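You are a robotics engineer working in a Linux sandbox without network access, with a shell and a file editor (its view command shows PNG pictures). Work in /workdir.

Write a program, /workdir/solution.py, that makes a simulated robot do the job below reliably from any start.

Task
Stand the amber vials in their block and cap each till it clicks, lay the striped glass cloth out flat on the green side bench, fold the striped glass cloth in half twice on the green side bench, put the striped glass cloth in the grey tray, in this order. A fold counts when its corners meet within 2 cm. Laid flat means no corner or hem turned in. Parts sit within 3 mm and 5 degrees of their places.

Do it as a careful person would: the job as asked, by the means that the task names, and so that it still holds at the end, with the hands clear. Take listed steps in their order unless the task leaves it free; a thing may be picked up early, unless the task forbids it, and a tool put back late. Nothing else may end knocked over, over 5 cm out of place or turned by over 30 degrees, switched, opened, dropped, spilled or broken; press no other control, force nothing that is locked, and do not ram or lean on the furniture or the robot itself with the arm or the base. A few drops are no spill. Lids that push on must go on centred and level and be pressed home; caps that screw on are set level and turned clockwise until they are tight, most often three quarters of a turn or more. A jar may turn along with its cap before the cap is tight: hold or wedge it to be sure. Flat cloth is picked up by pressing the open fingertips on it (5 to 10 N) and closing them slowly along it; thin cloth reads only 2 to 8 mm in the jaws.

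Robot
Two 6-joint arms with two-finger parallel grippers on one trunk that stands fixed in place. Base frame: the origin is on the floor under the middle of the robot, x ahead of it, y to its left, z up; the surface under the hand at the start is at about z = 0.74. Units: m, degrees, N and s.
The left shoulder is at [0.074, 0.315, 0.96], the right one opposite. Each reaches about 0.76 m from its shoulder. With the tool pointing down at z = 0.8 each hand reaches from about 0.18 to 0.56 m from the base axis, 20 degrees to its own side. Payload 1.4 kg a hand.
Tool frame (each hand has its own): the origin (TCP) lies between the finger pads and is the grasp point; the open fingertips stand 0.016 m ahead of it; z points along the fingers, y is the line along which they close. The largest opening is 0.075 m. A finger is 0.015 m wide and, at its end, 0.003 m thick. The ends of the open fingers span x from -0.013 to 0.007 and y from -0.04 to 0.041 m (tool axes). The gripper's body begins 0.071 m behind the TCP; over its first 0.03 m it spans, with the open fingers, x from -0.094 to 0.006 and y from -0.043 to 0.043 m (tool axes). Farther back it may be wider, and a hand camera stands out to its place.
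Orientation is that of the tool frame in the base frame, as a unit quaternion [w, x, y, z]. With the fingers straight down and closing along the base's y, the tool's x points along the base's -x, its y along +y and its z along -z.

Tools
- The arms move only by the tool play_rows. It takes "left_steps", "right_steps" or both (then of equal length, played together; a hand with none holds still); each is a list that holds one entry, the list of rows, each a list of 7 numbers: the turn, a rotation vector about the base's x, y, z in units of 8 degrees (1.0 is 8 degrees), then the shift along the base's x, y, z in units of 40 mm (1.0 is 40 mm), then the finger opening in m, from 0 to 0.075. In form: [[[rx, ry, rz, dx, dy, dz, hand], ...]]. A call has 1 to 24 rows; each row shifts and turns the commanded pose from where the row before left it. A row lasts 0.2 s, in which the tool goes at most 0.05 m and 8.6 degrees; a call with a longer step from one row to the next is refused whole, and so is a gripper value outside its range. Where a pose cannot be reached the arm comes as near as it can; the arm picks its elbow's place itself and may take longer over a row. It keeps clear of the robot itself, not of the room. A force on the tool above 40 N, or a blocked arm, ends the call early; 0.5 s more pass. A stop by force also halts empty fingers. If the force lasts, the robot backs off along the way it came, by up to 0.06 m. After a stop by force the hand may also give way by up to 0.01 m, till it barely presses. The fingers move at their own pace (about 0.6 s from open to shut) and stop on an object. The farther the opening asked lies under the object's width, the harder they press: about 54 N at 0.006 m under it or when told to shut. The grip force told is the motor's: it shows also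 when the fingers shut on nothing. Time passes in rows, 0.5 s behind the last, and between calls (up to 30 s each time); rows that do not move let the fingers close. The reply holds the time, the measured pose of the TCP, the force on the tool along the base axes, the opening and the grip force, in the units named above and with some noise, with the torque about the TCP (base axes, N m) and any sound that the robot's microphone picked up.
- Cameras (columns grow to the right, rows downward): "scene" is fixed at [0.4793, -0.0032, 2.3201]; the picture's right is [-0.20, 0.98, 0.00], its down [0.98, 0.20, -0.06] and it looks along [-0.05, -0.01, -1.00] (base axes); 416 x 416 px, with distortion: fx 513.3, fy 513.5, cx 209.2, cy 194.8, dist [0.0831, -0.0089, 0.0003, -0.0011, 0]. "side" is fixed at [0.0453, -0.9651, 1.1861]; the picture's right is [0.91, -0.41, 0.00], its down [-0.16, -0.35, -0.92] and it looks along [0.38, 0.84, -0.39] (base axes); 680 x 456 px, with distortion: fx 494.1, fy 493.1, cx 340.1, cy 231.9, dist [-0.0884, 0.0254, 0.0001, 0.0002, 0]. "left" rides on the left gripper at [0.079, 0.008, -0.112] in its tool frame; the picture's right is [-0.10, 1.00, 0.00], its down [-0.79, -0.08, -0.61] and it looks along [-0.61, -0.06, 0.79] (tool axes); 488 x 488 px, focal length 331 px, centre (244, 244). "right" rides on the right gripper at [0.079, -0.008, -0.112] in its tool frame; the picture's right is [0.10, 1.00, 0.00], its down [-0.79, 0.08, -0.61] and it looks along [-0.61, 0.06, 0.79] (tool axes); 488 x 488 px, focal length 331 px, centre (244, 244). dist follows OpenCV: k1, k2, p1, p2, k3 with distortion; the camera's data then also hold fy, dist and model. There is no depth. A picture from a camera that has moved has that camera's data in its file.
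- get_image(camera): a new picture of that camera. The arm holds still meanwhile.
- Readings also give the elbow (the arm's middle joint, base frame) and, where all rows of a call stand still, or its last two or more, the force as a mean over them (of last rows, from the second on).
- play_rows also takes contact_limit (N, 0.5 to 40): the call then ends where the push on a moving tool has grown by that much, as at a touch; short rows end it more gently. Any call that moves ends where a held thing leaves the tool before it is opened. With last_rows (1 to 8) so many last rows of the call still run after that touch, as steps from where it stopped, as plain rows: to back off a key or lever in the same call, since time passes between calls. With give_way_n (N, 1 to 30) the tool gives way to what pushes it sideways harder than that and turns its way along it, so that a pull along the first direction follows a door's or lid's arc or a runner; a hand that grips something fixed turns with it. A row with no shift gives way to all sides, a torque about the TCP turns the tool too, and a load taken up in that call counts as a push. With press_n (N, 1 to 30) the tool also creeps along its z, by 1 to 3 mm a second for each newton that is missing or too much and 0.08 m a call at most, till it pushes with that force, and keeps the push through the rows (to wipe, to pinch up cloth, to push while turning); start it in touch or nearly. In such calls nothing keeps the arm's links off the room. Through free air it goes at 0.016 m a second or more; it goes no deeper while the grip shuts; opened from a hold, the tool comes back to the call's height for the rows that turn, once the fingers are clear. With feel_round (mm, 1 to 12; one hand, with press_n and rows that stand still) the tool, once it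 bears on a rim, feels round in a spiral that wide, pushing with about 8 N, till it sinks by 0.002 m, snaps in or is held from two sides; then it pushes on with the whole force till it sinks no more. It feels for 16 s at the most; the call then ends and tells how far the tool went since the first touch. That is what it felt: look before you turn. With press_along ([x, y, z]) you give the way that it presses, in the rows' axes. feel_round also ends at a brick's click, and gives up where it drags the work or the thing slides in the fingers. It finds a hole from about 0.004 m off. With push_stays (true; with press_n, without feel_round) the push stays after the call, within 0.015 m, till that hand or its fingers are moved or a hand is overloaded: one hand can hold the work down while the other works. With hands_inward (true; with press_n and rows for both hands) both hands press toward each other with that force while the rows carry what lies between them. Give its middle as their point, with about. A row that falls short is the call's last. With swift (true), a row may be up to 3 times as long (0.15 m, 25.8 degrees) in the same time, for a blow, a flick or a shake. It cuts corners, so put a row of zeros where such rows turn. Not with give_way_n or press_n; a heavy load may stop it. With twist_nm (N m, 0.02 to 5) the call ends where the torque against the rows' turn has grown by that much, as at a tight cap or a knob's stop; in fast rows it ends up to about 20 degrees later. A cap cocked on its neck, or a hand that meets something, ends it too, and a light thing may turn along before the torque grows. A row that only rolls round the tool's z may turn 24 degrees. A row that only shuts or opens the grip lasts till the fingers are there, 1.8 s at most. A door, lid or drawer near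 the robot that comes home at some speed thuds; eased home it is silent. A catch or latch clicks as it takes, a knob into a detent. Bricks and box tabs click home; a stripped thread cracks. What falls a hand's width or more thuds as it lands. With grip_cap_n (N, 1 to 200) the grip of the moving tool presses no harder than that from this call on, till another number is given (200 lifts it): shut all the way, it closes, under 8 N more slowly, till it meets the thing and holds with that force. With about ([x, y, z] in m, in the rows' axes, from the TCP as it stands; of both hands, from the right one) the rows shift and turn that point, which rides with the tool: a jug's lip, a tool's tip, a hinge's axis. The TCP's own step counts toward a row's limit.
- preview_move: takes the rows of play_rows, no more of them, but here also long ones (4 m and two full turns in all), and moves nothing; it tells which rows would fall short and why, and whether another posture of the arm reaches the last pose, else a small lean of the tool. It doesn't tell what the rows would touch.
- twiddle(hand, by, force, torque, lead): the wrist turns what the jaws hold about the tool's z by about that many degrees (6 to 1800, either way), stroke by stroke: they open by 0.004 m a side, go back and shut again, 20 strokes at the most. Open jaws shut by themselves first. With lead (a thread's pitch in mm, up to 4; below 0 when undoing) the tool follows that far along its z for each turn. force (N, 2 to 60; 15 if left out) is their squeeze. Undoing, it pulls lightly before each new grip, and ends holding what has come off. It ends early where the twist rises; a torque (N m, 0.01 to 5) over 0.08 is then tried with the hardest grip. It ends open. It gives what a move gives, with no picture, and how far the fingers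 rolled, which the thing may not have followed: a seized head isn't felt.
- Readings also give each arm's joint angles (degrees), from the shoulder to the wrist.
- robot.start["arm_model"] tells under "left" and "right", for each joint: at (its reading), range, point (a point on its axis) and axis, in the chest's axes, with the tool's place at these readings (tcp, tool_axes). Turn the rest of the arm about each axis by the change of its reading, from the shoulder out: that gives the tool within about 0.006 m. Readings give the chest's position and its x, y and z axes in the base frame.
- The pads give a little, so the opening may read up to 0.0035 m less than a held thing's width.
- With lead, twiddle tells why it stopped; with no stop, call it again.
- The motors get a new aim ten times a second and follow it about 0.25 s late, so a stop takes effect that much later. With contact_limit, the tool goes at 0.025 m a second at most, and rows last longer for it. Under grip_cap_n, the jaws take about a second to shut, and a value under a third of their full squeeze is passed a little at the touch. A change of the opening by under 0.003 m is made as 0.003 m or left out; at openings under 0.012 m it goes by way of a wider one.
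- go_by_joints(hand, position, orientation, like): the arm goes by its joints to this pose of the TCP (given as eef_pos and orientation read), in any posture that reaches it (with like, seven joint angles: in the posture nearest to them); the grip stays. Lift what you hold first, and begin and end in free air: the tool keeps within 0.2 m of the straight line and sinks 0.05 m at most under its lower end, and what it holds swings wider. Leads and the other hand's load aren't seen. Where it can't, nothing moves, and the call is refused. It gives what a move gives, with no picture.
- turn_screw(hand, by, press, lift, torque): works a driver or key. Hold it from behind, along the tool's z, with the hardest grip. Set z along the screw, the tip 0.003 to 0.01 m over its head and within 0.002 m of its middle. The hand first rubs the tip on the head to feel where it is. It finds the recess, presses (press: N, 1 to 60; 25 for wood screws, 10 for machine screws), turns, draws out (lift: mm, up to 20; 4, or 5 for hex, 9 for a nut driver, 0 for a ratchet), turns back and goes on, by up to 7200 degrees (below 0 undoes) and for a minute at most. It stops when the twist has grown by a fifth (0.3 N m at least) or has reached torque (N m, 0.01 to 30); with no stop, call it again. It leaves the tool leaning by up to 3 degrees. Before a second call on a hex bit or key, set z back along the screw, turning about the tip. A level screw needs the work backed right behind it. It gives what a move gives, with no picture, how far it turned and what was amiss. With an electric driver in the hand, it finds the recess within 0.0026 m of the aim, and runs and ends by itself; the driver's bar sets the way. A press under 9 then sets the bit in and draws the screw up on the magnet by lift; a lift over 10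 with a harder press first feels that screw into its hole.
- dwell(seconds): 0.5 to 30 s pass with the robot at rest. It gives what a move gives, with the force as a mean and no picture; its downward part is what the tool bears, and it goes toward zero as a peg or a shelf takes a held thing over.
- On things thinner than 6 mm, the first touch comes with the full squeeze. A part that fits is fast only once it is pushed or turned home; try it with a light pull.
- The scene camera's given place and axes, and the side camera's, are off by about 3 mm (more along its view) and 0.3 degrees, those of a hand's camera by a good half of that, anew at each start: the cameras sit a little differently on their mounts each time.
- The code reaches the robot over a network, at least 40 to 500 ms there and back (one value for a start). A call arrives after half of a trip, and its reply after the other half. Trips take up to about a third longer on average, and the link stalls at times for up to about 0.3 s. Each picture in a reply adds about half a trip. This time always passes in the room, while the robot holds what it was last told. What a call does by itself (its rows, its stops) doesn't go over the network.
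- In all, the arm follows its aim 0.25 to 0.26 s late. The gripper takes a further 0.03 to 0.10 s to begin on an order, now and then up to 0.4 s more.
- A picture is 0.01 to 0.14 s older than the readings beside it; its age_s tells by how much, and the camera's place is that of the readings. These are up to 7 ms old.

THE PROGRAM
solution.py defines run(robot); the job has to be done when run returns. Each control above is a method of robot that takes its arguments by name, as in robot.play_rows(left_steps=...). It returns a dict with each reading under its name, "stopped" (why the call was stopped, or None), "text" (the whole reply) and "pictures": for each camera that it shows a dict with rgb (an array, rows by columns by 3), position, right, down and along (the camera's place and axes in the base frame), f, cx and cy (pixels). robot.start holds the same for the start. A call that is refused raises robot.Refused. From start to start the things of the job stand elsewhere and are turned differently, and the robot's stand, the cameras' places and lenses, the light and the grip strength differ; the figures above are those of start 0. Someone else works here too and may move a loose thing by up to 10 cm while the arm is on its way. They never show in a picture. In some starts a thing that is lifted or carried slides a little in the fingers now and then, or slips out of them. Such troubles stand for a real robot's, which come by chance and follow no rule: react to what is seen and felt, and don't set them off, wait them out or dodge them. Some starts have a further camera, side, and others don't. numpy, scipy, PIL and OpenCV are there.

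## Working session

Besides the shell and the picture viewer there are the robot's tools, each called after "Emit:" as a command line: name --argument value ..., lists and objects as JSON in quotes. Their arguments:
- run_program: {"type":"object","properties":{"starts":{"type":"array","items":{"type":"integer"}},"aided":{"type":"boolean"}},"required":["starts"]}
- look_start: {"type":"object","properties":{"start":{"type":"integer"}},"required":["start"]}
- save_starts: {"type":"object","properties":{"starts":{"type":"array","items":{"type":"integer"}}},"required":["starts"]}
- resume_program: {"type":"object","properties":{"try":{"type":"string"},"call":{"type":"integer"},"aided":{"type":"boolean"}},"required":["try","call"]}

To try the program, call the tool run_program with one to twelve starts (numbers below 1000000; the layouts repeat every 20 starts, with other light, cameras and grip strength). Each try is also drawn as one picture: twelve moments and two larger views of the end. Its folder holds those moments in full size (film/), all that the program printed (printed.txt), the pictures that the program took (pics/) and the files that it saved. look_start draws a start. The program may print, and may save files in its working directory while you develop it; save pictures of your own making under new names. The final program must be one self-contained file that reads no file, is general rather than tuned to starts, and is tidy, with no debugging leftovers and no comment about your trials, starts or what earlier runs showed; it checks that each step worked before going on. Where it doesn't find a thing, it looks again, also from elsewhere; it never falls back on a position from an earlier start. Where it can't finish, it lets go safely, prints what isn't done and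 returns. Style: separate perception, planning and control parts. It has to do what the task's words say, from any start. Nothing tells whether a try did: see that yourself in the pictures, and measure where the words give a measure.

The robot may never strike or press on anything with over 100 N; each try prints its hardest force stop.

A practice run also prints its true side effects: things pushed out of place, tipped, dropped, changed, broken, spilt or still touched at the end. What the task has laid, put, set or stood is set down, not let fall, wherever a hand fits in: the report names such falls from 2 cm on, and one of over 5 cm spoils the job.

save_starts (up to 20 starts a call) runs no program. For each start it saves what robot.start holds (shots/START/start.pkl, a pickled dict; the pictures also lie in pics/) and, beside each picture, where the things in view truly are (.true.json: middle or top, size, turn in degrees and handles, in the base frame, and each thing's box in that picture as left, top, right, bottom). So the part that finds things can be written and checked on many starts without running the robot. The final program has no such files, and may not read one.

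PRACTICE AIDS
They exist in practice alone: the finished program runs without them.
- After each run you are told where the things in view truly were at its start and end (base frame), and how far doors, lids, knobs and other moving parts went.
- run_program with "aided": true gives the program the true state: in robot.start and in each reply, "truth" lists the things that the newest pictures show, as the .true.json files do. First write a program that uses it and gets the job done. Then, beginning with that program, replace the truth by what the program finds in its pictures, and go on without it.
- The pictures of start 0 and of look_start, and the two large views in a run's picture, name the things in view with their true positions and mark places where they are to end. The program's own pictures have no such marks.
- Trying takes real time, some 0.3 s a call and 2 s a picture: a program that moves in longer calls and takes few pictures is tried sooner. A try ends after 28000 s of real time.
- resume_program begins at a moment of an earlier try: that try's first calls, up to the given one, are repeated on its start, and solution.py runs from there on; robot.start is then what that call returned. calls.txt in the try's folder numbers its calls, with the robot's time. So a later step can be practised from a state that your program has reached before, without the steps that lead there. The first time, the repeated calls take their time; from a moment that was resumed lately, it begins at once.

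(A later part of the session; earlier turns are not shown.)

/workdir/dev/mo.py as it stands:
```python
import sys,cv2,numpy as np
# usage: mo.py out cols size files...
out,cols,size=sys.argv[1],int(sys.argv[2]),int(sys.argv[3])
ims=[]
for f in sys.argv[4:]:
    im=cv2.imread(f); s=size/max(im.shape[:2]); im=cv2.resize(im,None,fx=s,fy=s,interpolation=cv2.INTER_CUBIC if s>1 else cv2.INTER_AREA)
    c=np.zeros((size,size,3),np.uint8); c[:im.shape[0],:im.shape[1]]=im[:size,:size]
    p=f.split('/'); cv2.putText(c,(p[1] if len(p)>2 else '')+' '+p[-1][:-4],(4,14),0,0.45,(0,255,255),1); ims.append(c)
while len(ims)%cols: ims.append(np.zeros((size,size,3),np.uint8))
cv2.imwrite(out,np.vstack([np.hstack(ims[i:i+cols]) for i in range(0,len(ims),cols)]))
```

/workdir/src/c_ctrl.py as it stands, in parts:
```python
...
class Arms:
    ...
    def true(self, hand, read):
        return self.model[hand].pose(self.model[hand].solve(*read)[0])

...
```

```bash
cd /workdir; cat src/a_geom.py src/b_cam.py
```

```text
import re

import cv2
import numpy as np
from scipy import ndimage
from scipy.optimize import least_squares, linear_sum_assignment
from scipy.spatial.transform import Rotation

# =====================================================================================================
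# Geometry and kinematics
# =====================================================================================================

HANDS = ("left", "right")
BENCH_Z = 0.74
UP = np.array([0.0, 0.0, 1.0])
DOWN = np.diag([-1.0, 1.0, -1.0])


def vec(*values):
    return np.array(values, float)


def unit(v):
    v = np.asarray(v, float)
    return v / max(np.linalg.norm(v), 1e-12)


def norm(v):
    return float(np.linalg.norm(v))


def at_height(p, z):
    return vec(p[0], p[1], z)


def rot(v):
    return cv2.Rodrigues(np.asarray(v, float))[0]


def rotvec(R):
    return Rotation.from_matrix(R).as_rotvec()


def wrap(degrees):
    return (degrees + 180.0) % 360.0 - 180.0


def bearing(v):
    return float(np.degrees(np.arctan2(v[1], v[0])))


def direction(degrees):
    return vec(np.cos(np.radians(degrees)), np.sin(np.radians(degrees)), 0.0)


def tool_axes(heading, tilt=0.0, roll=0.0):
    """Fingers down, swung by tilt toward the heading (where the hand camera looks), rolled about the heading."""
    h, t, r = np.radians([heading, tilt, roll])
    return rot([0, 0, h]) @ rot([r, 0, 0]) @ rot([0, -t, 0]) @ DOWN


class Kinematics:
    """One arm's joint chain, from the arm model that the robot reports."""

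    def __init__(self, model, chest):
        used = [0, 1, 3, 4, 5, 6]
        points = np.array(model["point"], float)[used] + chest
        axes = np.array([unit(model["axis"][i]) for i in used])
        tcp, R = np.array(model["tcp"], float) + chest, np.array(model["tool_axes"], float).T
        for j, angle in enumerate(np.radians(np.array(model["at"])[used])):
            back = rot(-angle * axes[j])
            points[j + 1:] = points[j] + (points[j + 1:] - points[j]) @ back.T
            axes[j + 1:] = axes[j + 1:] @ back.T
            tcp, R = points[j] + back @ (tcp - points[j]), back @ R
        self.points, self.axes, self.tcp, self.R = points, np.round(axes), tcp, np.round(R)
        self.limits = np.radians(np.array(model["range"], float)[used])
        self.base = points[0, :2]
        self.wrist = vec(points[5, 0], points[0, 1], points[5, 2])
        self.wrist_in_tool = self.R.T @ (self.wrist - tcp)

    def chain(self, q):
        """Joint points, joint axes, TCP and tool axes at joint angles q (radians)."""
        R, shift = np.eye(3), np.zeros(3)
        points, axes = np.empty((6, 3)), np.empty((6, 3))
        for j in range(6):
            points[j], axes[j] = R @ self.points[j] + shift, R @ self.axes[j]
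            R = R @ rot(q[j] * self.axes[j])
            shift = points[j] - R @ self.points[j]
        return points, axes, R @ self.tcp + shift, R @ self.R

    def forward(self, q):
        return self.chain(q)[2:]

    def solve(self, p, R, offsets=0.0):
        """Joint angles for a tool pose, and how far (degrees) the tightest joint stays inside its range."""
        P = self.points
        wrist = p + R @ self.wrist_in_tool
        out = wrist[:2] - self.base
        swing = np.arctan2(out[1], out[0])
        local = rot([0, 0, -swing]) @ R
        pitch = np.arctan2(local[0, 2], local[2, 2]) % (2 * np.pi)
        yaw = np.arccos(np.clip(local[1, 2] * self.R[1, 2], -1, 1))
        rest = (rot([0, pitch, 0]) @ rot(yaw * self.axes[4])).T @ local @ self.R.T
        roll = np.arctan2(rest[0, 2], rest[0, 0])
        last = self.wrist[2] - P[3, 2]
        r = np.hypot(*out) - (P[1, 0] - P[0, 0]) - last * np.sin(pitch)
        z = wrist[2] - P[1, 2] - last * np.cos(pitch)
        upper, fore = P[2, 2] - P[1, 2], np.hypot(*(P[3] - P[2])[[0, 2]])
        cosine = (r * r + z * z - upper ** 2 - fore ** 2) / (2 * upper * fore)
        bend = np.arccos(np.clip(cosine, -1, 1))
        shoulder = np.arctan2(r, z) - np.arctan2(fore * np.sin(bend), upper + fore * np.cos(bend))
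        elbow = bend - np.arctan2(*(P[3] - P[2])[[0, 2]])
        q = vec(swing * self.axes[0, 2], shoulder, elbow, pitch - shoulder - elbow, yaw, roll)
        read = q - offsets
        margin = min((read - self.limits[:, 0]).min(), (self.limits[:, 1] - read).min(), (bend - 0.2) / 2)
        return q, float(np.degrees(margin)) - 100 * max(cosine - 1, 0)

    def radial(self, p):
        return bearing(np.asarray(p)[:2] - self.base)

    def distance(self, p):
        return norm(np.asarray(p)[:2] - self.base)


class ArmModel(Kinematics):
    """Kinematics with what calibration finds: joint offsets, sag, the camera's seat and the error at mid-reach."""

    USUAL = np.r_[np.radians([0, -0.3, 0.8, 0, 0, 0, 0.45, 0.15]), np.zeros(9)]
    SPREAD = np.r_[np.radians([0.6, 0.5, 0.8, 2.0, 2.0, 2.0, 0.25, 0.15]), 0.0018, 0.0018, 0.0025, [0.003] * 3,
                   [0.002] * 3]

    def __init__(self, start, hand):
        super().__init__(start["arm_model"][hand], np.array(start["chest position"], float))
        picture, model = start["pictures"][hand], start["arm_model"][hand]
        tool = Rotation.from_matrix(np.array(model["tool_axes"], float).T).as_matrix()
        camera = Rotation.from_matrix(np.column_stack([picture[k] for k in ("right", "down", "along")])).as_matrix()
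        self.seat = tool.T @ (np.array(picture["position"]) - start[hand + "_eef_pos"]), tool.T @ camera
        self.errors = self.USUAL.copy()
        self.middle = vec(self.base[0] + 0.39, self.base[1], 0.8)
        self.middle_joints, self.shifts = self.solve(self.middle, DOWN)[0], {}

    def shift(self):
        """The offset of the whole arm with which its error at mid-reach is the calibrated one."""
        key, q = self.errors[:8].tobytes(), self.middle_joints
        if key not in self.shifts:
            self.shifts = {key: self.middle - self.forward(q + self.deviation(q))[0]}
        return self.shifts[key] + self.errors[14:]

    def deviation(self, q):
        e = self.errors
        return e[:6] + vec(0, e[6] * (np.sin(q[1]) - 0.6), 0, e[7] * np.tanh(4 * np.sin(q[1:4].sum())), 0, 0)

    def pose(self, q):
        """The tool's true pose at the joint readings q."""
        p, R = self.forward(q + self.deviation(q))
        return p + self.shift(), R

    def joints(self, p, R):
        """The joint readings at which the tool truly has this pose."""
        q = self.solve(p - self.shift(), R)[0]
        return q - self.deviation(q - self.deviation(q))

    def margin(self, p, R):
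        return self.solve(p - self.shift(), R, self.errors[:6])[1]

    def true_seat(self):
        return self.seat[0] + self.seat[1] @ self.errors[8:11], self.seat[1] @ rot(self.errors[11:14])

    def camera(self, p, R):
        position, axes = self.true_seat()
        return p + R @ position, R @ axes


FINGERTIPS = np.array([[0.004, -0.0395, 0.0139], [0.004, 0.0395, 0.0139]])


def gripper_slabs(opening):
    """The fingers and the gripper's body as convex pieces of eight corners each, in the tool's axes."""
    fin = [(0.016, -0.007, 0.003), (-0.004, -0.024, 0.009), (-0.026, -0.05, 0.017), (-0.045, -0.094, 0.028),
           (-0.058, -0.094, 0.028)]
    slabs = [[(x, side * (opening / 2 + y), z) for z, far, thick in pair for x in (0.007, far) for y in (0, thick)]
             for pair in zip(fin, fin[1:]) for side in (-1, 1)]
    for zs, half in (((-0.056, -0.068), opening / 2 + 0.028), ((-0.068, -0.085), 0.048)):
        slabs.append([(x, y, z) for z in zs for x in (0.007, -0.094) for y in (-half, half)])
    return np.array(slabs)


# =====================================================================================================
# Perception: cameras, colours and edges
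# =====================================================================================================

class View:
    """A picture with its camera's lens and pose (axes: right, down, along as columns)."""

    range = 3.0

    def __init__(self, picture):
        self.rgb = np.asarray(picture["rgb"])
        self.position = np.array(picture["position"], float)
        axes = np.column_stack([picture["right"], picture["down"], picture["along"]])
        self.axes = Rotation.from_matrix(axes).as_matrix()
        self.focal = vec(picture["f"], picture.get("fy", picture["f"]))
        self.centre = vec(picture["cx"], picture["cy"]) - 0.5
        self.dist = np.array(picture.get("dist", np.zeros(5)), float)
        self.clear = np.ones(self.rgb.shape[:2], np.float32)
        self.measure_colours()

    def measure_colours(self):
        """Logarithms of brightness and of colour ratios, the latter freed of the camera's cast by the bench's colour."""
        logs = np.log(cv2.GaussianBlur(self.rgb.astype(np.float32), (0, 0), 0.6) + 8.0)
        self.light = logs.mean(axis=2)
        self.green = logs[..., 1] - 0.5 * (logs[..., 0] + logs[..., 2])
        self.bench_green = float(np.clip(np.percentile(self.green[self.clear > 0], 90), 0.17, 0.26))
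        bench = (self.green > 0.75 * self.bench_green) & (self.green < 0.3) & (self.clear > 0)
        warm = logs[..., 0] - logs[..., 2]
        self.bench_light = float(np.median(self.light[bench] if bench.sum() > 500 else self.light))
        warm -= np.median(warm[bench]) + 0.07 if bench.sum() > 500 else 0.0
        self.red, self.amber = warm / 2 - self.green, warm / 2 + self.green

    def project(self, points, pose=None):
        position, axes = pose or (self.position, self.axes)
        local = (np.asarray(points, float) - position) @ axes
        xy = local[..., :2] / np.maximum(local[..., 2:], 1e-3)
        return self.distort(xy) * self.focal + self.centre

    def distort(self, xy):
        if not self.dist.any():
            return xy
        k1, k2, p1, p2, k3 = self.dist
        x, y = xy[..., 0], xy[..., 1]
        r2 = np.minimum(x * x + y * y, 2.0)
        gain = 1 + r2 * (k1 + r2 * (k2 + r2 * k3))
        return np.stack([x * gain + 2 * p1 * x * y + p2 * (r2 + 2 * x * x),
                         y * gain + 2 * p2 * x * y + p1 * (r2 + 2 * y * y)], axis=-1)

    def rays(self, pixels):
        seen = (np.asarray(pixels, float) - self.centre) / self.focal
        xy = seen
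        for _ in range(6):
            xy = xy + seen - self.distort(xy)
        return np.concatenate([xy, np.ones_like(xy[..., :1])], axis=-1) @ self.axes.T

    def on_plane(self, pixels, z):
        rays = self.rays(pixels)
        return self.position + rays * (z - self.position[2]) / np.minimum(rays[..., 2:], -1e-3)


class HandView(View):
    """A hand camera's picture. Its pose follows the arm's calibration; the gripper is masked out."""

    range = 0.8

    def __init__(self, picture, model, opening, border=7):
        super().__init__(picture)
        self.model, self.opening, self.play = model, opening, np.zeros(6)
        tool = self.axes @ model.seat[1].T
        self.joints = model.solve(self.position - tool @ model.seat[0], tool)[0]
        for slab in gripper_slabs(opening):
            cv2.fillConvexPoly(self.clear, cv2.convexHull(self.project(slab, model.true_seat()).astype(np.int32)), 0)
        self.clear[380:] = 0
        self.clear = cv2.erode(self.clear, np.ones((2 * border + 1,) * 2, np.uint8))
        self.measure_colours()
        self.refresh()

    def refresh(self):
        self.position, self.axes = self.model.camera(*self.model.pose(self.joints + self.play))
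        return self


def sample(image, pixels, outside=0.0):
    pixels = np.asarray(pixels, float)
    return ndimage.map_coordinates(image, [pixels[..., 1], pixels[..., 0]], order=1, cval=outside)


def greenness(view, pixels):
    """1 on the bare bench, 0 on things that are not green, nan where the picture does not tell."""
    level = np.clip(sample(view.green, pixels) / view.bench_green, 0.0, 1.0)
    return np.where(sample(view.clear, pixels) > 0.99, level, np.nan)


class Plan:
    """A square grid over the bench, for seeing pictures from above."""

    def __init__(self, low, high, cell):
        self.low, self.cell = np.asarray(low, float)[:2], cell
        self.xy = np.stack(np.meshgrid(*(np.arange(low[i], high[i], cell) for i in (0, 1)), indexing="ij"), axis=-1)

    def pixels(self, view, z):
        return view.project(np.dstack([self.xy, np.full(self.xy.shape[:2], z)]))

    def point(self, index, z=BENCH_Z):
        return at_height(self.low + np.asarray(index, float) * self.cell, z)

    def index(self, points):
        return (np.asarray(points, float)[..., :2] - self.low) / self.cell


def trace_edges(view, image, points, normals, reach, tangents=None, either=False):
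    """Searches across a projected outline for the place where the image rises outward (or changes either way).

    Gives those pixels, the directions of the search and which of them were found."""
    start = view.project(points)
    along = view.project(points + 1e-4 * (np.cross(UP, normals) if tangents is None else tangents)) - start
    across = along[:, ::-1] * (1, -1) / np.maximum(np.linalg.norm(along, axis=1, keepdims=True), 1e-9)
    across *= np.sign(np.sum((view.project(points + 1e-4 * normals) - start) * across, axis=1))[:, None]
    steps = np.arange(-reach - 1.0, reach + 1.01, 0.5)
    pixels = start[:, None] + steps[None, :, None] * across[:, None]
    values = sample(image, pixels)
    rise = np.abs(values[:, 4:] - values[:, :-4]) if either else values[:, 4:] - values[:, :-4]
    best = rise.argmax(axis=1)
    inner = np.clip(best, 1, rise.shape[1] - 2)
    a, b, c = (rise[np.arange(len(points)), inner + k] for k in (-1, 0, 1))
    offset = steps[2:-2][inner] + 0.25 * np.clip((a - c) / np.minimum(a - 2 * b + c, -1e-6), -1, 1)
    found = (b > 0.06) & (best == inner) & (sample(view.clear, pixels).min(axis=1) > 0.99)
    return start + offset[:, None] * across, across, found


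def peaks(score, least, apart, most):
    """Indices of the highest local maxima."""
    found = np.argwhere((score >= least) & (score == ndimage.maximum_filter(score, 2 * apart + 1)))
    return found[np.argsort(-score[tuple(found.T)])[:most]]


def find_fingertips(views):
    """Pixels of the two open fingertips, which stand dark at the same place in all these pictures of one hand."""
    light = np.percentile([v.light for v in views], 75, axis=0).astype(np.float32)
    tips = []
    for u, v in np.round(views[0].project(FINGERTIPS, views[0].model.seat)).astype(int):
        patch = cv2.resize(light[v - 28:v + 32, u - 30:u + 30], None, fx=4, fy=4, interpolation=cv2.INTER_CUBIC)
        labels = ndimage.label(patch < (np.percentile(patch, 3) + np.median(patch[:60])) / 2)[0]
        rows, columns = np.nonzero(labels == np.argmax(np.bincount(labels[-1], minlength=2)[1:]) + 1)
        if len(rows) < 500 or rows.min() == 0:
            return None
        end = rows < rows.min() + 32
        tips.append((vec(columns[end].mean(), rows[end].mean()) + 0.5) / 4 - 0.5 + (u - 30, v - 28))
    return np.array(tips)
```

```bash
cd /workdir; cat src/b_survey.py src/b_things.py
```

```text
# =====================================================================================================
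# Perception: the bench, the block and the tray, and the arms' calibration on them
# =====================================================================================================

BENCH_DEPTH = 0.60
BLOCK_SIZE, BLOCK_TOP, HOLE_PITCH, HOLE_RADIUS = (0.0525, 0.1724), BENCH_Z + 0.022, 0.0418, 0.0128
TRAY_SIZE, TRAY_FOOT, TRAY_TOP = (0.320, 0.250), (0.3127, 0.2447), BENCH_Z + 0.030
WHOLE_BENCH = Plan((0.05, -1.0), (1.0, 1.1), 0.004)


def circle(radius, count=32):
    normals = np.array([direction(a) for a in np.arange(count) * 360.0 / count])
    return radius * normals, normals


def rectangle(size, z, step, trim):
    """Points along the sides of a rectangle, short of its corners, with their outward normals."""
    points, normals = [], []
    for angle in (0, 90, 180, 270):
        out, half = direction(angle), size[1 - angle // 90 % 2] / 2 - trim
        for along in np.linspace(-half, half, int(2 * half / step) + 2):
            points.append(out * size[angle // 90 % 2] / 2 + direction(angle + 90) * along + z * UP)
            normals.append(out)
    return np.array(points), np.array(normals)


class Landmark:
    """A thing of known outline that lies on the bench at pose (x, y, yaw in radians)."""

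    def __init__(self, parts, spread):
        """Each part: points, normals, whether it is a hole, and its side (1 or -1: seen only from outside or inside)."""
        self.points, self.normals = (np.vstack([part[i] for part in parts]) for i in (0, 1))
        self.holes, self.sides = (np.concatenate([np.full(len(part[0]), part[i]) for part in parts]) for i in (2, 3))
        self.pose, self.expected, self.spread = None, None, vec(*spread)

    def put(self, pose):
        self.pose, self.expected = vec(*pose), vec(*pose)

    def placed(self, points, pose=None):
        x, y, yaw = self.pose if pose is None else pose
        return np.asarray(points, float) @ rot([0, 0, yaw]).T + (x, y, 0.0)

    def outline(self, view):
        """Numbers, points and normals of the part of the outline that faces this camera."""
        points, normals = self.placed(self.points), self.normals @ rot([0, 0, self.pose[2]]).T
        offsets = points - view.position
        near = (offsets @ view.axes[:, 2] > 0.05) & (np.linalg.norm(offsets, axis=1) < view.range)
        shown = np.nonzero(near & (self.sides * np.sum(offsets * normals, axis=1) <= 0))[0]
        return shown, points[shown], normals[shown]

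    def sight(self, view, reach):
        shown, points, normals = self.outline(view)
        pixels, across, found = trace_edges(view, view.green, points, normals, reach)
        holes = self.holes[shown]
        pixels[holes], _, found[holes] = trace_edges(view, view.light, points[holes], normals[holes], reach, either=True)
        return self.points[shown[found]], pixels[found], across[found]

    def misfit(self, view, sighting, pose=None):
        points, pixels, across = sighting
        return np.sum((view.project(self.placed(points, pose)) - pixels) * across, axis=1)

    def follow(self, view, reaches=(6, 3, 2)):
        """Fits the pose to this one picture. Tells how many outline points then lie on an edge."""
        for reach in reaches:
            sighting, before = self.sight(view, reach), self.pose
            self.pose = least_squares(lambda pose: np.r_[self.misfit(view, sighting, pose), (pose - before) / 0.01],
                                      before, loss="soft_l1", f_scale=0.5, x_scale=0.001).x
        return int(np.sum(np.abs(self.misfit(view, sighting)) < 1.0))


def make_bench():
    along = np.arange(-1.1, 1.1, 0.02)[:, None] * vec(0, 1, 0) + BENCH_Z * UP
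    return Landmark([(along + vec(x, 0, 0), np.tile(vec(way, 0, 0), (len(along), 1)), False, 0)
                     for x, way in ((0.0, 1), (BENCH_DEPTH, -1))], (0.015, 0.001, 0.0005))


def hole_centres():
    return np.array([vec(0, (i - 1.5) * HOLE_PITCH, BLOCK_TOP) for i in range(4)])


def make_block():
    rim, normals = circle(HOLE_RADIUS, 16)
    return Landmark([(*rectangle(BLOCK_SIZE, BLOCK_TOP, 0.006, 0.004), False, 0)]
                    + [(rim + centre, normals, True, 0) for centre in hole_centres()], (0.012, 0.012, 0.1))


def make_tray():
    return Landmark([(*rectangle(TRAY_SIZE, TRAY_TOP, 0.012, 0.025), False, -1),
                     (*rectangle(TRAY_FOOT, BENCH_Z, 0.012, 0.025), False, 1)], (0.012, 0.012, 0.1))


def find_bench_edge(view):
    """x of the bench's near edge: the place where a strip as deep as the bench is greenest."""
    profile = np.nansum(greenness(view, WHOLE_BENCH.pixels(view, BENCH_Z)) > 0.5, axis=1).astype(float)
    depth = int(round(BENCH_DEPTH / WHOLE_BENCH.cell))
    strips = np.convolve(np.minimum(profile, 60), np.ones(depth), "valid")
    return WHOLE_BENCH.point((np.argmax(strips) - 0.5, 0))[0] if strips.max() > 40 * depth else None


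def find_box(view, size, z, yaws):
    """Best match, as (score, pose), for a rectangle of this size that is not green and has bare bench round it."""
    plan, pixels = WHOLE_BENCH, WHOLE_BENCH.pixels(view, z)
    level = greenness(view, pixels)
    lit = sample(view.light, pixels) > view.bench_light - 0.45
    bare = np.nan_to_num(level - 0.5).astype(np.float32)
    solid = np.where(lit & (sample(view.red, pixels) < 0.3), -bare, np.minimum(-bare, 0)).astype(np.float32)
    reach = int((np.hypot(*size) / 2 + 0.03) / plan.cell)
    offsets = np.stack(np.mgrid[-reach:reach + 1, -reach:reach + 1], axis=-1) * plan.cell
    best = (0.0, None)
    for yaw in np.radians(yaws):
        beyond = (np.abs(offsets @ rot([0, 0, yaw])[:2, :2]) - np.array(size) / 2).max(axis=-1)
        inside, ring = beyond < 0, (beyond > 0.002) & (beyond < 0.022)
        score = sum(cv2.filter2D(image, -1, (kernel / kernel.sum()).astype(np.float32), borderType=cv2.BORDER_CONSTANT)
                    for image, kernel in ((solid, inside), (bare, ring)))
        peak = np.unravel_index(score.argmax(), score.shape)
        if score[peak] > best[0]:
            best = (float(score[peak]), vec(*plan.point(peak)[:2], yaw))
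    return best


class Survey:
    """The landmarks, and the arms' errors with which the hand cameras see them at the same places from everywhere."""

    PLAY = np.radians(0.12)

    def __init__(self, models):
        self.models, self.views, self.tips = models, [], {}
        self.bench, self.block, self.tray = make_bench(), make_block(), make_tray()

    def landmarks(self):
        return [mark for mark in (self.bench, self.block, self.tray) if mark.pose is not None]

    def views_of(self, hand):
        return [view for view in self.views if view.model is self.models[hand]]

    def align_wrist(self, hand):
        """A first guess: the wrist offsets with which the landmarks' outlines part green from not green."""
        model = self.models[hand]
        grid = np.radians(np.stack(np.meshgrid(*[np.linspace(-6, 6, 11)] * 3), axis=-1).reshape(-1, 3))
        score = -np.sum(grid ** 2, axis=1) * 500
        for view in self.views_of(hand):
            level = np.where(view.clear > 0, np.clip(view.green / view.bench_green, 0, 1) - 0.5, 0)
            level = np.pad(cv2.GaussianBlur(level.astype(np.float32), (0, 0), 4), 1)
            cameras = []
            for joint in (3, 4, 5):
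                model.errors[joint] += 0.01
                cameras.append(model.camera(*model.pose(view.joints)))
                model.errors[joint] -= 0.01
            for mark in self.landmarks():
                shown, points, normals = mark.outline(view)
                for way in (-1, 1):
                    probes = (points + way * 0.008 * normals)[~mark.holes[shown]]
                    base = view.project(probes)
                    slopes = np.array([view.project(probes, camera) - base for camera in cameras]) / 0.01
                    index = np.clip(base + np.tensordot(grid, slopes, 1) + 1.5, 0, len(level) - 1).astype(int)
                    score += way * level[index[..., 1], index[..., 0]].sum(axis=1)
        model.errors[3:6] += grid[score.argmax()]

    def adjust(self, reaches):
        """Least squares over the arms' errors, the landmarks' poses and each picture's play in the joints."""
        marks = self.landmarks()
        unknowns = [self.models[h].errors for h in HANDS] + [m.pose for m in marks] + [v.play for v in self.views]
        spread = np.concatenate([ArmModel.SPREAD] * 2 + [m.spread for m in marks] + [[self.PLAY] * 6] * len(self.views))
        prior = np.concatenate([ArmModel.USUAL] * 2 + [m.expected for m in marks] + [np.zeros(6 * len(self.views))])
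        places = np.split(np.arange(len(prior)), np.cumsum([len(u) for u in unknowns])[:-1])

        def add(misfit, involved, sigma, scale):
            errors, slopes = misfit(), []
            for k in involved:
                for j in range(len(unknowns[k])):
                    unknowns[k][j] += 1e-6
                    slopes.append((misfit() - errors) / 1e-6)
                    unknowns[k][j] -= 1e-6
            columns, slopes = np.concatenate([places[k] for k in involved]), np.array(slopes)
            weighted = slopes / (1 + (errors / scale) ** 2) / sigma ** 2
            normal[np.ix_(columns, columns)] += weighted @ slopes.T
            pull[columns] -= weighted @ errors
            return errors

        for reach in reaches:
            sightings = [[mark.sight(view.refresh(), reach) for mark in marks] for view in self.views]
            for _ in range(2):
                normal, pull, misfits = np.diag(spread ** -2), (prior - np.concatenate(unknowns)) / spread ** 2, []
                for arm, hand in enumerate(HANDS):
                    model, views = self.models[hand], self.views_of(hand)
                    if self.tips.get(hand) is not None:
                        add(lambda: np.ravel(views[0].project(FINGERTIPS, model.true_seat()) - self.tips[hand]),
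                            [arm], 0.6, 20.0)
                    for view in views:
                        number = self.views.index(view)
                        misfits.append(add(lambda: np.concatenate([m.misfit(view.refresh() if k == 0 else view, s) for k, (m, s)
                                                                   in enumerate(zip(marks, sightings[number]))]),
                                           [arm, *range(2, 2 + len(marks)), 2 + len(marks) + number], 1.2, reach / 4))
                step = np.linalg.solve(normal, pull)
                for unknown, columns in zip(unknowns, places):
                    unknown += step[columns]
        for view in self.views:
            view.refresh()
        self.covariance = np.linalg.inv(normal)
        return misfits


# =====================================================================================================
# Perception: vials and caps
# =====================================================================================================

class Round:
    """A kind of round part. Its pose is the middle of its foot and the direction of its axis."""

    def fit(self, view, foot, axis=UP, frame=np.eye(3), spread=(0.02, 0.02, 0.0005, 0.001), reaches=(7, 4, 2)):
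        """Fits shifts along the frame's axes and a lean about its y. Gives foot, axis and the share of edge found."""
        image, x = self.edge_image(view), np.zeros(4)

        def moved(points, x):
            return foot + frame @ x[:3] + points @ rot(x[3] * frame[:, 1]).T

        for reach in reaches:
            turn = rot(x[3] * frame[:, 1])
            points, normals, tangents = self.outline((view.position - moved(np.zeros(3), x)) @ turn, axis)
            pixels, across, found = trace_edges(view, image, moved(points, x), normals @ turn.T, reach, tangents @ turn.T)

            def misfit(x):
                return np.sum((view.project(moved(points, x)) - pixels) * across, axis=1)[found]

            x = least_squares(lambda x: np.r_[misfit(x), x / spread], x, loss="soft_l1", f_scale=0.6, x_scale=spread).x
        return moved(np.zeros(3), x), rot(x[3] * frame[:, 1]) @ axis, np.sum(np.abs(misfit(x)) < 1.0) / len(points)

    def find(self, view, plan):
        """Feet of all such parts that stand on the bench within the plan."""
        feet, found = np.dstack([plan.xy, np.full(plan.xy.shape[:2], BENCH_Z)]), []
        toward = (view.position - feet) * (1, 1, 0)
        toward /= np.linalg.norm(toward, axis=-1, keepdims=True)
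        score = self.likeness(view, feet, toward, np.cross(UP, toward))
        score[np.linalg.norm(feet - view.position, axis=-1) > view.range] = 0
        for index in peaks(score, 0.4, int(0.012 / plan.cell), 10):
            foot, _, share = self.fit(view, feet[tuple(index)], reaches=(4, 3, 2))
            if share > 0.55 and all(norm(foot - other) > 0.02 for other in found):
                found.append(foot)
        return found


class Vial(Round):
    name, radius, height, shoulder, neck = "vial", 0.0123, 0.052, 0.040, 0.010

    def edge_image(self, view):
        return 0.25 * view.light - view.red

    def outline(self, eye, axis):
        toward = unit(eye - (eye @ axis) * axis)
        side, parts = np.cross(axis, toward), []
        for angle in np.radians(np.linspace(-75, 75, 13)):
            out = np.cos(angle) * toward + np.sin(angle) * side
            parts += [(self.radius * out, out, np.cross(axis, out)),
                      (self.height * axis - self.neck * out, -out, np.cross(axis, out))]
        for way in (-1, 1):
            parts += [(way * self.radius * side + z * axis, way * side, axis) for z in np.linspace(0.003, 0.036, 10)]
        return np.array(parts).transpose(1, 0, 2)

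    def likeness(self, view, feet, toward, side):
        amber = np.clip(np.minimum(view.red + 0.05, view.amber - 0.1) / 0.2, 0, 1) * view.clear

        def mean(places):
            return np.mean([sample(amber, view.project(feet + a * toward + b * side + z * UP)) for a, b, z in places], 0)

        inside = mean([(0.008, 0, 0.002), (-0.007, 0, 0.051)] + [(0, b, z) for b in (-0.007, 0.007) for z in (0.01, 0.025, 0.04)])
        return inside - 0.7 * mean([(0.02, 0, 0), (-0.018, 0, 0.052), (0, 0.018, 0.025), (0, -0.018, 0.025)])


class Cap(Round):
    name, radius, height = "cap", 0.014, 0.013

    def edge_image(self, view):
        return -view.light

    def outline(self, eye, axis):
        first = unit(np.cross(axis, eye))
        normals = circle(1.0)[1] @ np.array([first, np.cross(axis, first), axis])
        return self.radius * normals + self.height * axis, normals, np.cross(axis, normals)

    def likeness(self, view, feet, toward, side):
        def ring(image, radius):
            return np.array([sample(image, view.project(feet + self.height * UP + p)) for p in circle(radius, 8)[0]])

        white = (view.light > view.bench_light + 0.1) & (np.abs(view.green) < 0.08) & (view.red < 0.15) & (view.clear > 0)
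        step = np.clip((ring(view.light, 0.010) - ring(view.light, 0.019)) / 0.25, -1, 1)
        return (ring(white.astype(np.float32), 0.010) * step).mean(axis=0)


VIAL, CAP = Vial(), Cap()
```

```bash
cd /workdir; cat src/c_ctrl.py dev/x_log.py dev/ld.py dev/lib.py dev/t_c.py dev/t_d.py dev/e5.py
```

```text
# =====================================================================================================
# Control
# =====================================================================================================

OPEN = 0.075
ROW_SHIFT, ROW_TURN, ROW_TIME, ROWS_PER_CALL = 0.04, 8.0, 0.2, 24
JOINT_LAG = np.radians([0.22, 0.75, 0.6, 0.4, 0.45, 0.28])


class Trouble(Exception):
    """A step that did not work."""


class Arms:
    """Moves the two hands. All poses are true ones; the arm models turn them into the robot's own."""

    def __init__(self, robot):
        self.robot = robot
        self.reading = robot.start
        self.model = {h: ArmModel(robot.start, h) for h in HANDS}
        self.told = {h: self.read(h) for h in HANDS}
        self.jaws = {h: OPEN for h in HANDS}
        self.heard = ""

    def read(self, hand):
        w, x, y, z = self.reading[hand + "_orientation"]
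        return np.array(self.reading[hand + "_eef_pos"], float), Rotation.from_quat([x, y, z, w]).as_matrix()

    def true(self, hand, read):
        return self.model[hand].pose(self.model[hand].solve(*read)[0])

    def pose(self, hand):
        return self.true(hand, self.read(hand))

    def aim(self, hand):
        return self.true(hand, self.told[hand])

    def opening(self, hand):
        return float(self.reading[hand + "_opening"])

    def force(self, hand):
        return np.array(self.reading.get(hand + "_mean force", self.reading[hand + "_force"]), float)

    def play(self, tracks, **options):
        """Runs one (position, axes, opening) per row and hand. Tells why it stopped, if it did."""
        self.heard = ""
        count = len(next(iter(tracks.values())))
        size = int(np.ceil(count / np.ceil(count / ROWS_PER_CALL)))
        for first in range(0, count, size):
            steps, paths = {}, {}
            for hand, track in tracks.items():
                rows, paths[hand] = [], [self.told[hand]]
                for p, R, jaws in track[first:first + size]:
                    (p0, R0), (p1, R1) = paths[hand][-1], self.model[hand].forward(self.model[hand].joints(p, R))
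                    turn, shift = np.degrees(rotvec(R1 @ R0.T)) / ROW_TURN, (p1 - p0) / ROW_SHIFT
                    rows.append([float(v) for v in (*turn, *shift, np.clip(jaws, 0, OPEN))])
                    paths[hand].append((p1, R1))
                steps[hand + "_steps"] = [rows]
            self.reading = reply = self.robot.play_rows(**steps, **options)
            self.heard += reply["text"]
            for hand, path in paths.items():
                self.jaws[hand] = steps[hand + "_steps"][0][-1][6]
                self.told[hand] = self.last_command(hand, path, reply)
            if reply["stopped"]:
                return reply["stopped"]
        return None

    def last_command(self, hand, path, reply):
        """Where a call has left the commanded pose."""
        if reply["stopped"] and "on the row's line" in reply["stopped"]:
            row = int(re.search(r"row (\d+)", reply["stopped"]).group(1))
            (p0, R0), (p1, R1) = path[row - 1], path[row]
            part = (self.read(hand)[0] - p0) @ (p1 - p0) / max((p1 - p0) @ (p1 - p0), 1e-10)
            return p0 + (p1 - p0) * part, rot(rotvec(R1 @ R0.T) * np.clip(part, 0, 1)) @ R0
        if reply["stopped"] or any(key.startswith(hand + " hand") for key in reply):
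            return self.read(hand)
        return path[-1]

    def line(self, hand, start, end, count):
        """Poses from start to end: straight where the arm can, else by way of its joints."""
        (p0, R0), (p1, R1), model = start, end, self.model[hand]
        turn, parts = rotvec(R1 @ R0.T), np.arange(1, count + 1) / count
        poses = [(p0 + (p1 - p0) * s, rot(turn * s) @ R0) for s in parts]
        if min(model.margin(p, R) for p, R in poses) < min(model.margin(p0, R0), model.margin(p1, R1), 1.0) - 0.2:
            q0, q1 = model.joints(p0, R0), model.joints(p1, R1)
            poses = [model.pose(q0 + (q1 - q0) * s) for s in parts]
        return poses

    def plan(self, stations, speed, turn_speed=40.0):
        """Rows through stations, each {hand: (position, axes[, opening])}; the hands arrive together."""
        hands = [h for h in HANDS if any(h in station for station in stations)]
        tracks = {h: [] for h in hands}
        at, jaws = {h: self.aim(h) for h in hands}, dict(self.jaws)
        for station in stations:
            goal = {h: (np.asarray(station[h][0], float), station[h][1]) if h in station else at[h] for h in hands}
            jaws.update({h: station[h][2] for h in station if len(station[h]) > 2})
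            count = 1
            while True:
                lines = {h: self.line(h, at[h], goal[h], count) for h in hands}
                excess = max(max(norm(b[0] - a[0]) / speed, np.degrees(norm(rotvec(b[1] @ a[1].T))) / turn_speed)
                             for h in hands for a, b in zip([at[h]] + lines[h], lines[h])) / ROW_TIME
                if excess <= 1.0:
                    break
                count = max(count + 1, int(np.ceil(count * excess)))
            for h in hands:
                tracks[h] += [(p, R, jaws[h]) for p, R in lines[h]]
            at = goal
        return tracks

    def through(self, stations, speed=0.22, **options):
        return self.play(self.plan(stations, speed), **options)

    def move(self, hand, p, R=None, jaws=None, **options):
        R = self.aim(hand)[1] if R is None else R
        return self.through([{hand: (p, R, self.jaws[hand] if jaws is None else jaws)}], **options)

    def shift(self, hand, by, **options):
        return self.move(hand, self.aim(hand)[0] + by, **options)

    def hold(self, hand, rows=2, jaws=None, **options):
        return self.play({hand: [(*self.aim(hand), self.jaws[hand] if jaws is None else jaws)] * rows}, **options)

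    def settle(self, goals, within=0.0008, tries=4):
        """Brings hands onto {hand: (position, axes)} in spite of the joints' friction."""
        for _ in range(tries):
            station = {}
            for hand, (p, R) in goals.items():
                model, now = self.model[hand], self.pose(hand)
                if norm(now[0] - p) < within and norm(rotvec(now[1] @ R.T)) < 0.01:
                    continue
                want, have, told = (model.joints(*pose) for pose in ((p, R), now, self.aim(hand)))
                miss = want - have
                lead = np.sign(miss) * np.maximum(JOINT_LAG, np.sign(miss) * (told - have))
                station[hand] = model.pose(np.where(np.abs(miss) > 0.001, want + lead, told))
            if not station:
                break
            self.through([station])


import pickle, time, json
np.set_printoptions(precision=4, suppress=True, linewidth=160)
_LOG=open('note.txt','w')
def note(*a):
    print(*a,file=_LOG); _LOG.flush()
class Log:
    def __init__(s,robot):
        s.r=robot; s.Refused=robot.Refused; s.start=robot.start; s.log=[('start',{},s.slim(robot.start))]; s.n=0; s.truth=robot.start.get('truth'); s.t0=time.time()
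    def slim(s,r):
        r=dict(r); r['pictures']={c:{k:v for k,v in p.items() if k!='rgb'} for c,p in r.get('pictures',{}).items()}; return r
    def __getattr__(s,n):
        def f(**k):
            t=time.time()
            r=getattr(s.r,n)(**k); r['real']=time.time()-t; s.log.append((n,k,s.slim(r))); s.n+=1
            if r.get('truth'): s.truth=r['truth']
            ex={a:b for a,b in r.items() if not (a.startswith(('left_','right_','chest','stopped in')) or 'allow a turn' in a or a in('text','t','truth','pictures','real','taken')) and b is not None}
            if ex: note('   #%d t=%s %s'%(s.n,r.get('t'),n),ex)
            return r
        return f
    def save(s):
        pickle.dump(s.log,open('log.pkl','wb')); note('real time',time.time()-s.t0)
    def thing(s,name): return [t for t in s.truth if name in t['name']]
exec(open('/workdir/dev/lib.py').read())
for _f in sorted(glob.glob('/workdir/src/[ab]_*.py')): exec(compile(open(_f).read(),_f,'exec'))
import time
def truth_of(layout):
    T=[]
    for c in ['scene','side','left','right']: T+=json.load(open(f'/workdir/shots/{layout%20}/pics/000_{c}.true.json'))['things']
    g=lambda n:[t for t in T if n in t['name']]
    u=lambda n:np.array(sorted({tuple(t['centre'][:2]) for t in g(n)}))
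    tr=g('tray')[0]
    return dict(block=np.array(g('block')[0]['centre'][:2]),tray=np.r_[tr.get('top',tr.get('centre'))[:2],np.radians(tr['yaw']+90)],vials=u('amber'),caps=u('snap cap'))
def dots(im,px,col,r=1):
    for q in px: cv2.circle(im,tuple(int(round(a)) for a in np.clip(q,-99,1999)),r,col,-1)
import pickle, glob, json, os, sys
import numpy as np, cv2
np.set_printoptions(precision=3, suppress=True, linewidth=180)
def loadpics(d):
    """returns list of (call index, cam, picture dict with rgb, last reading, truth)"""
    L=pickle.load(open(d+'/log.pkl','rb'))
    files={c:sorted(glob.glob(f'{d}/pics/*_{c}.png'),key=lambda f:int(os.path.basename(f).split('_')[0])) for c in ['scene','left','right','side']}
    cnt={c:0 for c in files}; out=[]; last=L[0][2]
    for i,(n,k,r) in enumerate(L):
        if 'left_eef_pos' in r: last=r
        for c,p in r.get('pictures',{}).items():
            p=dict(p); f=files[c][cnt[c]] if cnt[c]<len(files[c]) else None; cnt[c]+=1
            if 'rgb' not in p:
                if f is None: continue
                p['rgb']=cv2.imread(f)[:,:,::-1].copy()
            p['file']=f
            out.append((i,c,p,last,r.get('truth')))
    return L,out
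def grid(ims,cols,size=None):
    if size: ims=[cv2.resize(i,(size,int(size*i.shape[0]/i.shape[1])),interpolation=cv2.INTER_AREA if size<i.shape[1] else cv2.INTER_CUBIC) for i in ims]
    h=max(i.shape[0] for i in ims); w=max(i.shape[1] for i in ims)
    ims=[cv2.copyMakeBorder(i,0,h-i.shape[0],0,w-i.shape[1],0) for i in ims]
    while len(ims)%cols: ims.append(ims[0]*0)
    return np.vstack([np.hstack(ims[i:i+cols]) for i in range(0,len(ims),cols)])
exec(open('dev/ld.py').read())
if os.environ.get('K'): exec(os.environ['K'])
res={}; TR=os.environ.get('TR'); ST={}
for d in sys.argv[1:]:
    L,pics=loadpics(d); s=dict(L[0][2]); T=truth_of(int(d.split('start')[1])); ims=[]; t=time.time()
    sv=[View(p[2]) for p in pics if p[1] in('scene','side')][::-1]
    S=Survey({h:ArmModel(s,h) for h in HANDS})
    S.bench.put((find_bench_edge(sv[0]),0,0))
    for mk,args in ((S.block,(BLOCK_SIZE,BLOCK_TOP,range(-20,21,10))),(S.tray,(TRAY_SIZE,TRAY_TOP-0.01,range(-45,46,5)))):
        b,v=max(((find_box(v,*args),v) for v in sv),key=lambda b:b[0][0]); mk.put(b[1]); mk.follow(v,(3,2)); mk.put(mk.pose)
    tb=np.r_[T['block'],0]; e0=[((S.block.pose-tb)*1e3).round(),((S.tray.pose-T['tray'])*1e3).round()]
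    if TR:
        S.block.put(tb); S.block.spread=vec(.0004,.0004,.001); S.tray.put(T['tray']); S.tray.spread=vec(.001,.001,.01); S.bench.put((tb[0]-0.2,0,0)); S.bench.spread[0]=0.01
    S.views=[HandView(p[2],S.models[p[1]],0.075) for p in pics if p[1] in HANDS]
    for h in HANDS: S.tips[h]=find_fingertips(S.views_of(h)); S.align_wrist(h)
    r=np.abs(np.concatenate(S.adjust((18,14,10,10,6,4,3))))
    print(d[9:],'n',len(r),'med %.2f in %.2f'%(np.median(r),np.mean(r<1.5)),'near %.1f'%((S.bench.pose[0]-tb[0]+0.2)*1e3),'->',((S.block.pose-tb)*1e3).round(1),((S.tray.pose-T['tray'])*1e3).round(1),'%.1fs'%(time.time()-t))
    for h in HANDS:
        m=S.models[h]; print('    ',np.degrees(m.errors[:8]).round(1),(m.errors[8:14]*1e3).round(),(m.errors[14:]*1e3).round(),'chi %.0f %.0f'%(np.sum((m.errors/m.SPREAD)**2),np.sum(np.array([v.play for v in S.views_of(h)])**2)/S.PLAY**2)); res[d,h]=m.errors
    for v in S.views:
        for nm,mk in zip('bkt',S.landmarks()):
            sh,P,N=mk.outline(v); px,ac,ok=trace_edges(v,P,N,mk.holes[sh],3)
            sc=((v.project(P+0.001*N)-v.project(P))*ac).sum(1); off=((px-v.project(P))*ac).sum(1)
            for i in np.nonzero(ok)[0]:
                j=sh[i]; key=(nm,'hole' if mk.holes[j] else tuple(mk.normals[j][:2].round().astype(int).tolist()),int(mk.sides[j]))
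                if nm!='b' and key[1]!='hole': key=(nm,abs(key[1][0]),key[2])
                ST.setdefault(key,[]).append((off[i],off[i]/sc[i]))
if os.environ.get('ST'):
  for k in sorted(ST,key=str): print(k,len(ST[k]),np.median(ST[k],0).round(2),end='; ')
pickle.dump(res,open('dev/cal_true.pkl' if TR else 'dev/cal.pkl','wb'))
exec(open('dev/ld.py').read())
cal=pickle.load(open('dev/cal.pkl','rb')); cal=pickle.load(open('dev/cal_true.pkl','rb')); E={'vial':[],'cap':[]}; ims=[]
for st in (1,2,5,6,8,9,10,13):
    d=f'runs/009_start{st}'; L,pics=loadpics(d); m=ArmModel(L[0][2],'left'); m.errors=cal[d,'left']; T=truth_of(st)
    vs=[HandView(p[2],m,0.075) for p in pics if p[1]=='left']+[View(p[2]) for p in pics if p[1]=='scene'][1:]; b=T['block']
    plan=Plan(b-(0.2,0.45),b+(0.4,0.4),0.003); t=time.time(); o=[]
    for K,tr in ((VIAL,T['vials']),(CAP,T['caps'])):
        cnt=np.zeros(4,int); fp=0
        for i,v in enumerate(vs):
            for f in K.find(v,plan):
                e=np.linalg.norm(tr-f[:2],axis=1)
                if e.min()<0.012: cnt[e.argmin()]+=1 if i<len(vs)-1 else 100; E[K.name].append((norm(f-v.position),*((f[:2]-tr[e.argmin()])@np.array([unit((f-v.position)[:2]),unit(np.cross(UP,f-v.position)[:2])]).T*1e3)))
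                else:
                    fp+=1; im=v.rgb[:,:,::-1].copy(); dots(im,v.project(f+K.outline(v.position-f,UP)[0]),(0,255,255)); ims.append(im); print('  false',st,K.name,i,f,e.min())
        o+=[K.name,cnt,fp]
    print(st,*o,'%.2fs'%((time.time()-t)/len(vs)/2))
for k,e in E.items():
    e=np.array(e)
    for lo,hi in((0,0.25),(0.25,0.4),(0.4,0.8),(1,3)): s=e[(e[:,0]>lo)&(e[:,0]<hi),1:]; print(k,lo,len(s),s.mean(0),s.std(0))
if ims: cv2.imwrite('dev/v.png',grid(ims[:12],4,400))

def run(robot):
    R=Log(robot)
    try: go(R)
    finally: R.save()
def gaze(m,target,heading,tilt,dist,row=110):
    for t in np.arange(tilt,60,3):
        Rm=tool_axes(heading,t); los=Rm@m.seat[1]@unit([0,(row-244)/331,1])
        p=target-dist*los-Rm@m.seat[0]
        if m.margin(p,Rm)>3: return p,Rm
def go(R):
    A=Arms(R); T={}
    for t in R.truth: T[t['name']]=t
    def shoot(st):
        st={h:s for h,s in st.items() if s is not None}
        A.through([st],speed=0.24)
        for h in st: R.get_image(camera=h)
    def wide(h,b,hd,r=0.22,t=5,z=1.0):
        p=at_height(A.model[h].base,z)+r*direction(b); return p,tool_axes(hd,t)
    shoot({'left':wide('left',45,45),'right':wide('right',-45,-45)}); R.get_image(camera='scene')
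    for t in R.truth: T[t['name']]=t
    shoot({'left':wide('left',0,0),'right':wide('right',0,0)})
    shoot({'left':wide('left',-25,-35),'right':wide('right',25,35)})
    for t in R.truth: T[t['name']]=t
    B=np.array(T['long vial block']['centre']); Y=np.array(T['grey tray'].get('top',T['grey tray'].get('centre')))
    L,Q=A.model['left'],A.model['right']
    for (a,t,d),(a2,t2,d2) in zip([(0,-8,0.26),(50,5,0.24),(0,30,0.27),(-50,5,0.24),(0,0,0.2)],[(0,-8,0.33),(-45,5,0.33),(0,30,0.38),(45,5,0.33),(0,0,0.26)]):
        shoot({'left':gaze(L,B,L.radial(B)+a,t,d),'right':gaze(Q,Y,Q.radial(Y)+a2,t2,d2,130)})
        note([A.pose(h)[0] for h in HANDS])
    C=np.array(T['striped glass cloth']['centre'])
    shoot({'left':gaze(L,C,L.radial(C),0,0.33),'right':wide('right',-45,-45)})
    shoot({'right':gaze(Q,C,Q.radial(C),0,0.33),'left':wide('left',45,45)})
```

```bash
cd /workdir; ls runs/009_start1/pics | head -40; python3 dev/mo.py dev/v.png 3 480 runs/009_start1/pics/*_left.png; python3 -c "
import json;print(json.dumps(json.load(open('shots/1/pics/000_scene.true.json')))[:2500])"
```

```text
000_left.json
000_left.png
000_right.json
000_right.png
000_scene.json
000_scene.png
000_side.json
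000_side.png
002_left.json
002_left.png
003_right.json
003_right.png
004_scene.json
004_scene.png
006_left.json
006_left.png
007_right.json
007_right.png
009_left.json
009_left.png
010_right.json
010_right.png
013_left.json
013_left.png
014_right.json
014_right.png
016_left.json
016_left.png
017_right.json
017_right.png
019_left.json
019_left.png
020_right.json
020_right.png
023_left.json
023_left.png
024_right.json
024_right.png
026_left.json
026_left.png
{"time_s": 0.0, "things": [{"name": "amber vial", "centre": [0.39, 0.589, 0.766], "size": [0.025, 0.025, 0.052], "yaw": -47.0, "tilt": 0, "foot_top_z": [0.74, 0.792], "box": [119, 316, 137, 347]}, {"name": "amber vial", "centre": [0.596, 0.54, 0.766], "size": [0.025, 0.025, 0.052], "yaw": -127.0, "tilt": 0, "foot_top_z": [0.74, 0.792], "box": [48, 247, 67, 274]}, {"name": "amber vial", "centre": [0.554, 0.588, 0.766], "size": [0.025, 0.025, 0.052], "yaw": 1.0, "tilt": 0, "foot_top_z": [0.74, 0.792], "box": [44, 274, 64, 303]}, {"name": "amber vial", "centre": [0.515, 0.471, 0.766], "size": [0.025, 0.025, 0.052], "yaw": -142.0, "tilt": 0, "foot_top_z": [0.74, 0.792], "box": [108, 240, 124, 267]}, {"name": "white snap cap", "centre": [0.446, 0.196, 0.746], "size": [0.028, 0.028, 0.013], "yaw": 1.0, "tilt": 0, "foot_top_z": [0.74, 0.753], "box": [215, 185, 228, 197]}, {"name": "white snap cap", "centre": [0.294, 0.512, 0.746], "size": [0.028, 0.028, 0.013], "yaw": -32.0, "tilt": 0, "foot_top_z": [0.74, 0.753], "box": [195, 320, 212, 339]}, {"name": "white snap cap", "centre": [0.317, 0.378, 0.746], "size": [0.028, 0.028, 0.013], "yaw": 79.0, "tilt": 0, "foot_top_z": [0.74, 0.753], "box": [224, 261, 239, 278]}, {"name": "white snap cap", "centre": [0.262, 0.36, 0.746], "size": [0.028, 0.028, 0.013], "yaw": 68.0, "tilt": 0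, "foot_top_z": [0.74, 0.753], "box": [254, 267, 269, 284]}, {"name": "striped glass cloth", "centre": [0.484, 0.062, 0.76], "corners": [[0.49, 0.187, 0.741], [0.344, 0.112, 0.741], [0.509, -0.054, 0.762], [0.591, 0.076, 0.746]], "top_z": 0.806, "own_corners": [[0.588, 0.021, 0.741], [0.509, -0.054, 0.762], [0.453, 0.102, 0.785], [0.49, 0.187, 0.741]], "lies_open": 0.23, "box": [194, 125, 282, 195]}, {"name": "green side bench", "top": [0.542, 0.01, 0.74], "size": [1.38, 0.58], "yaw": -90.0}, {"name": "grey tray", "top": [0.496, -0.39, 0.744], "size": [0.238, 0.308], "yaw": -80.0}, {"name": "long vial block", "centre": [0.442, 0.38, 0.751], "size": [0.172, 0.052, 0.022], "yaw": -90.0, "tilt": 0, "foot_top_z": [0.74, 0.762], "box": [137, 208, 209, 282]}]}
```

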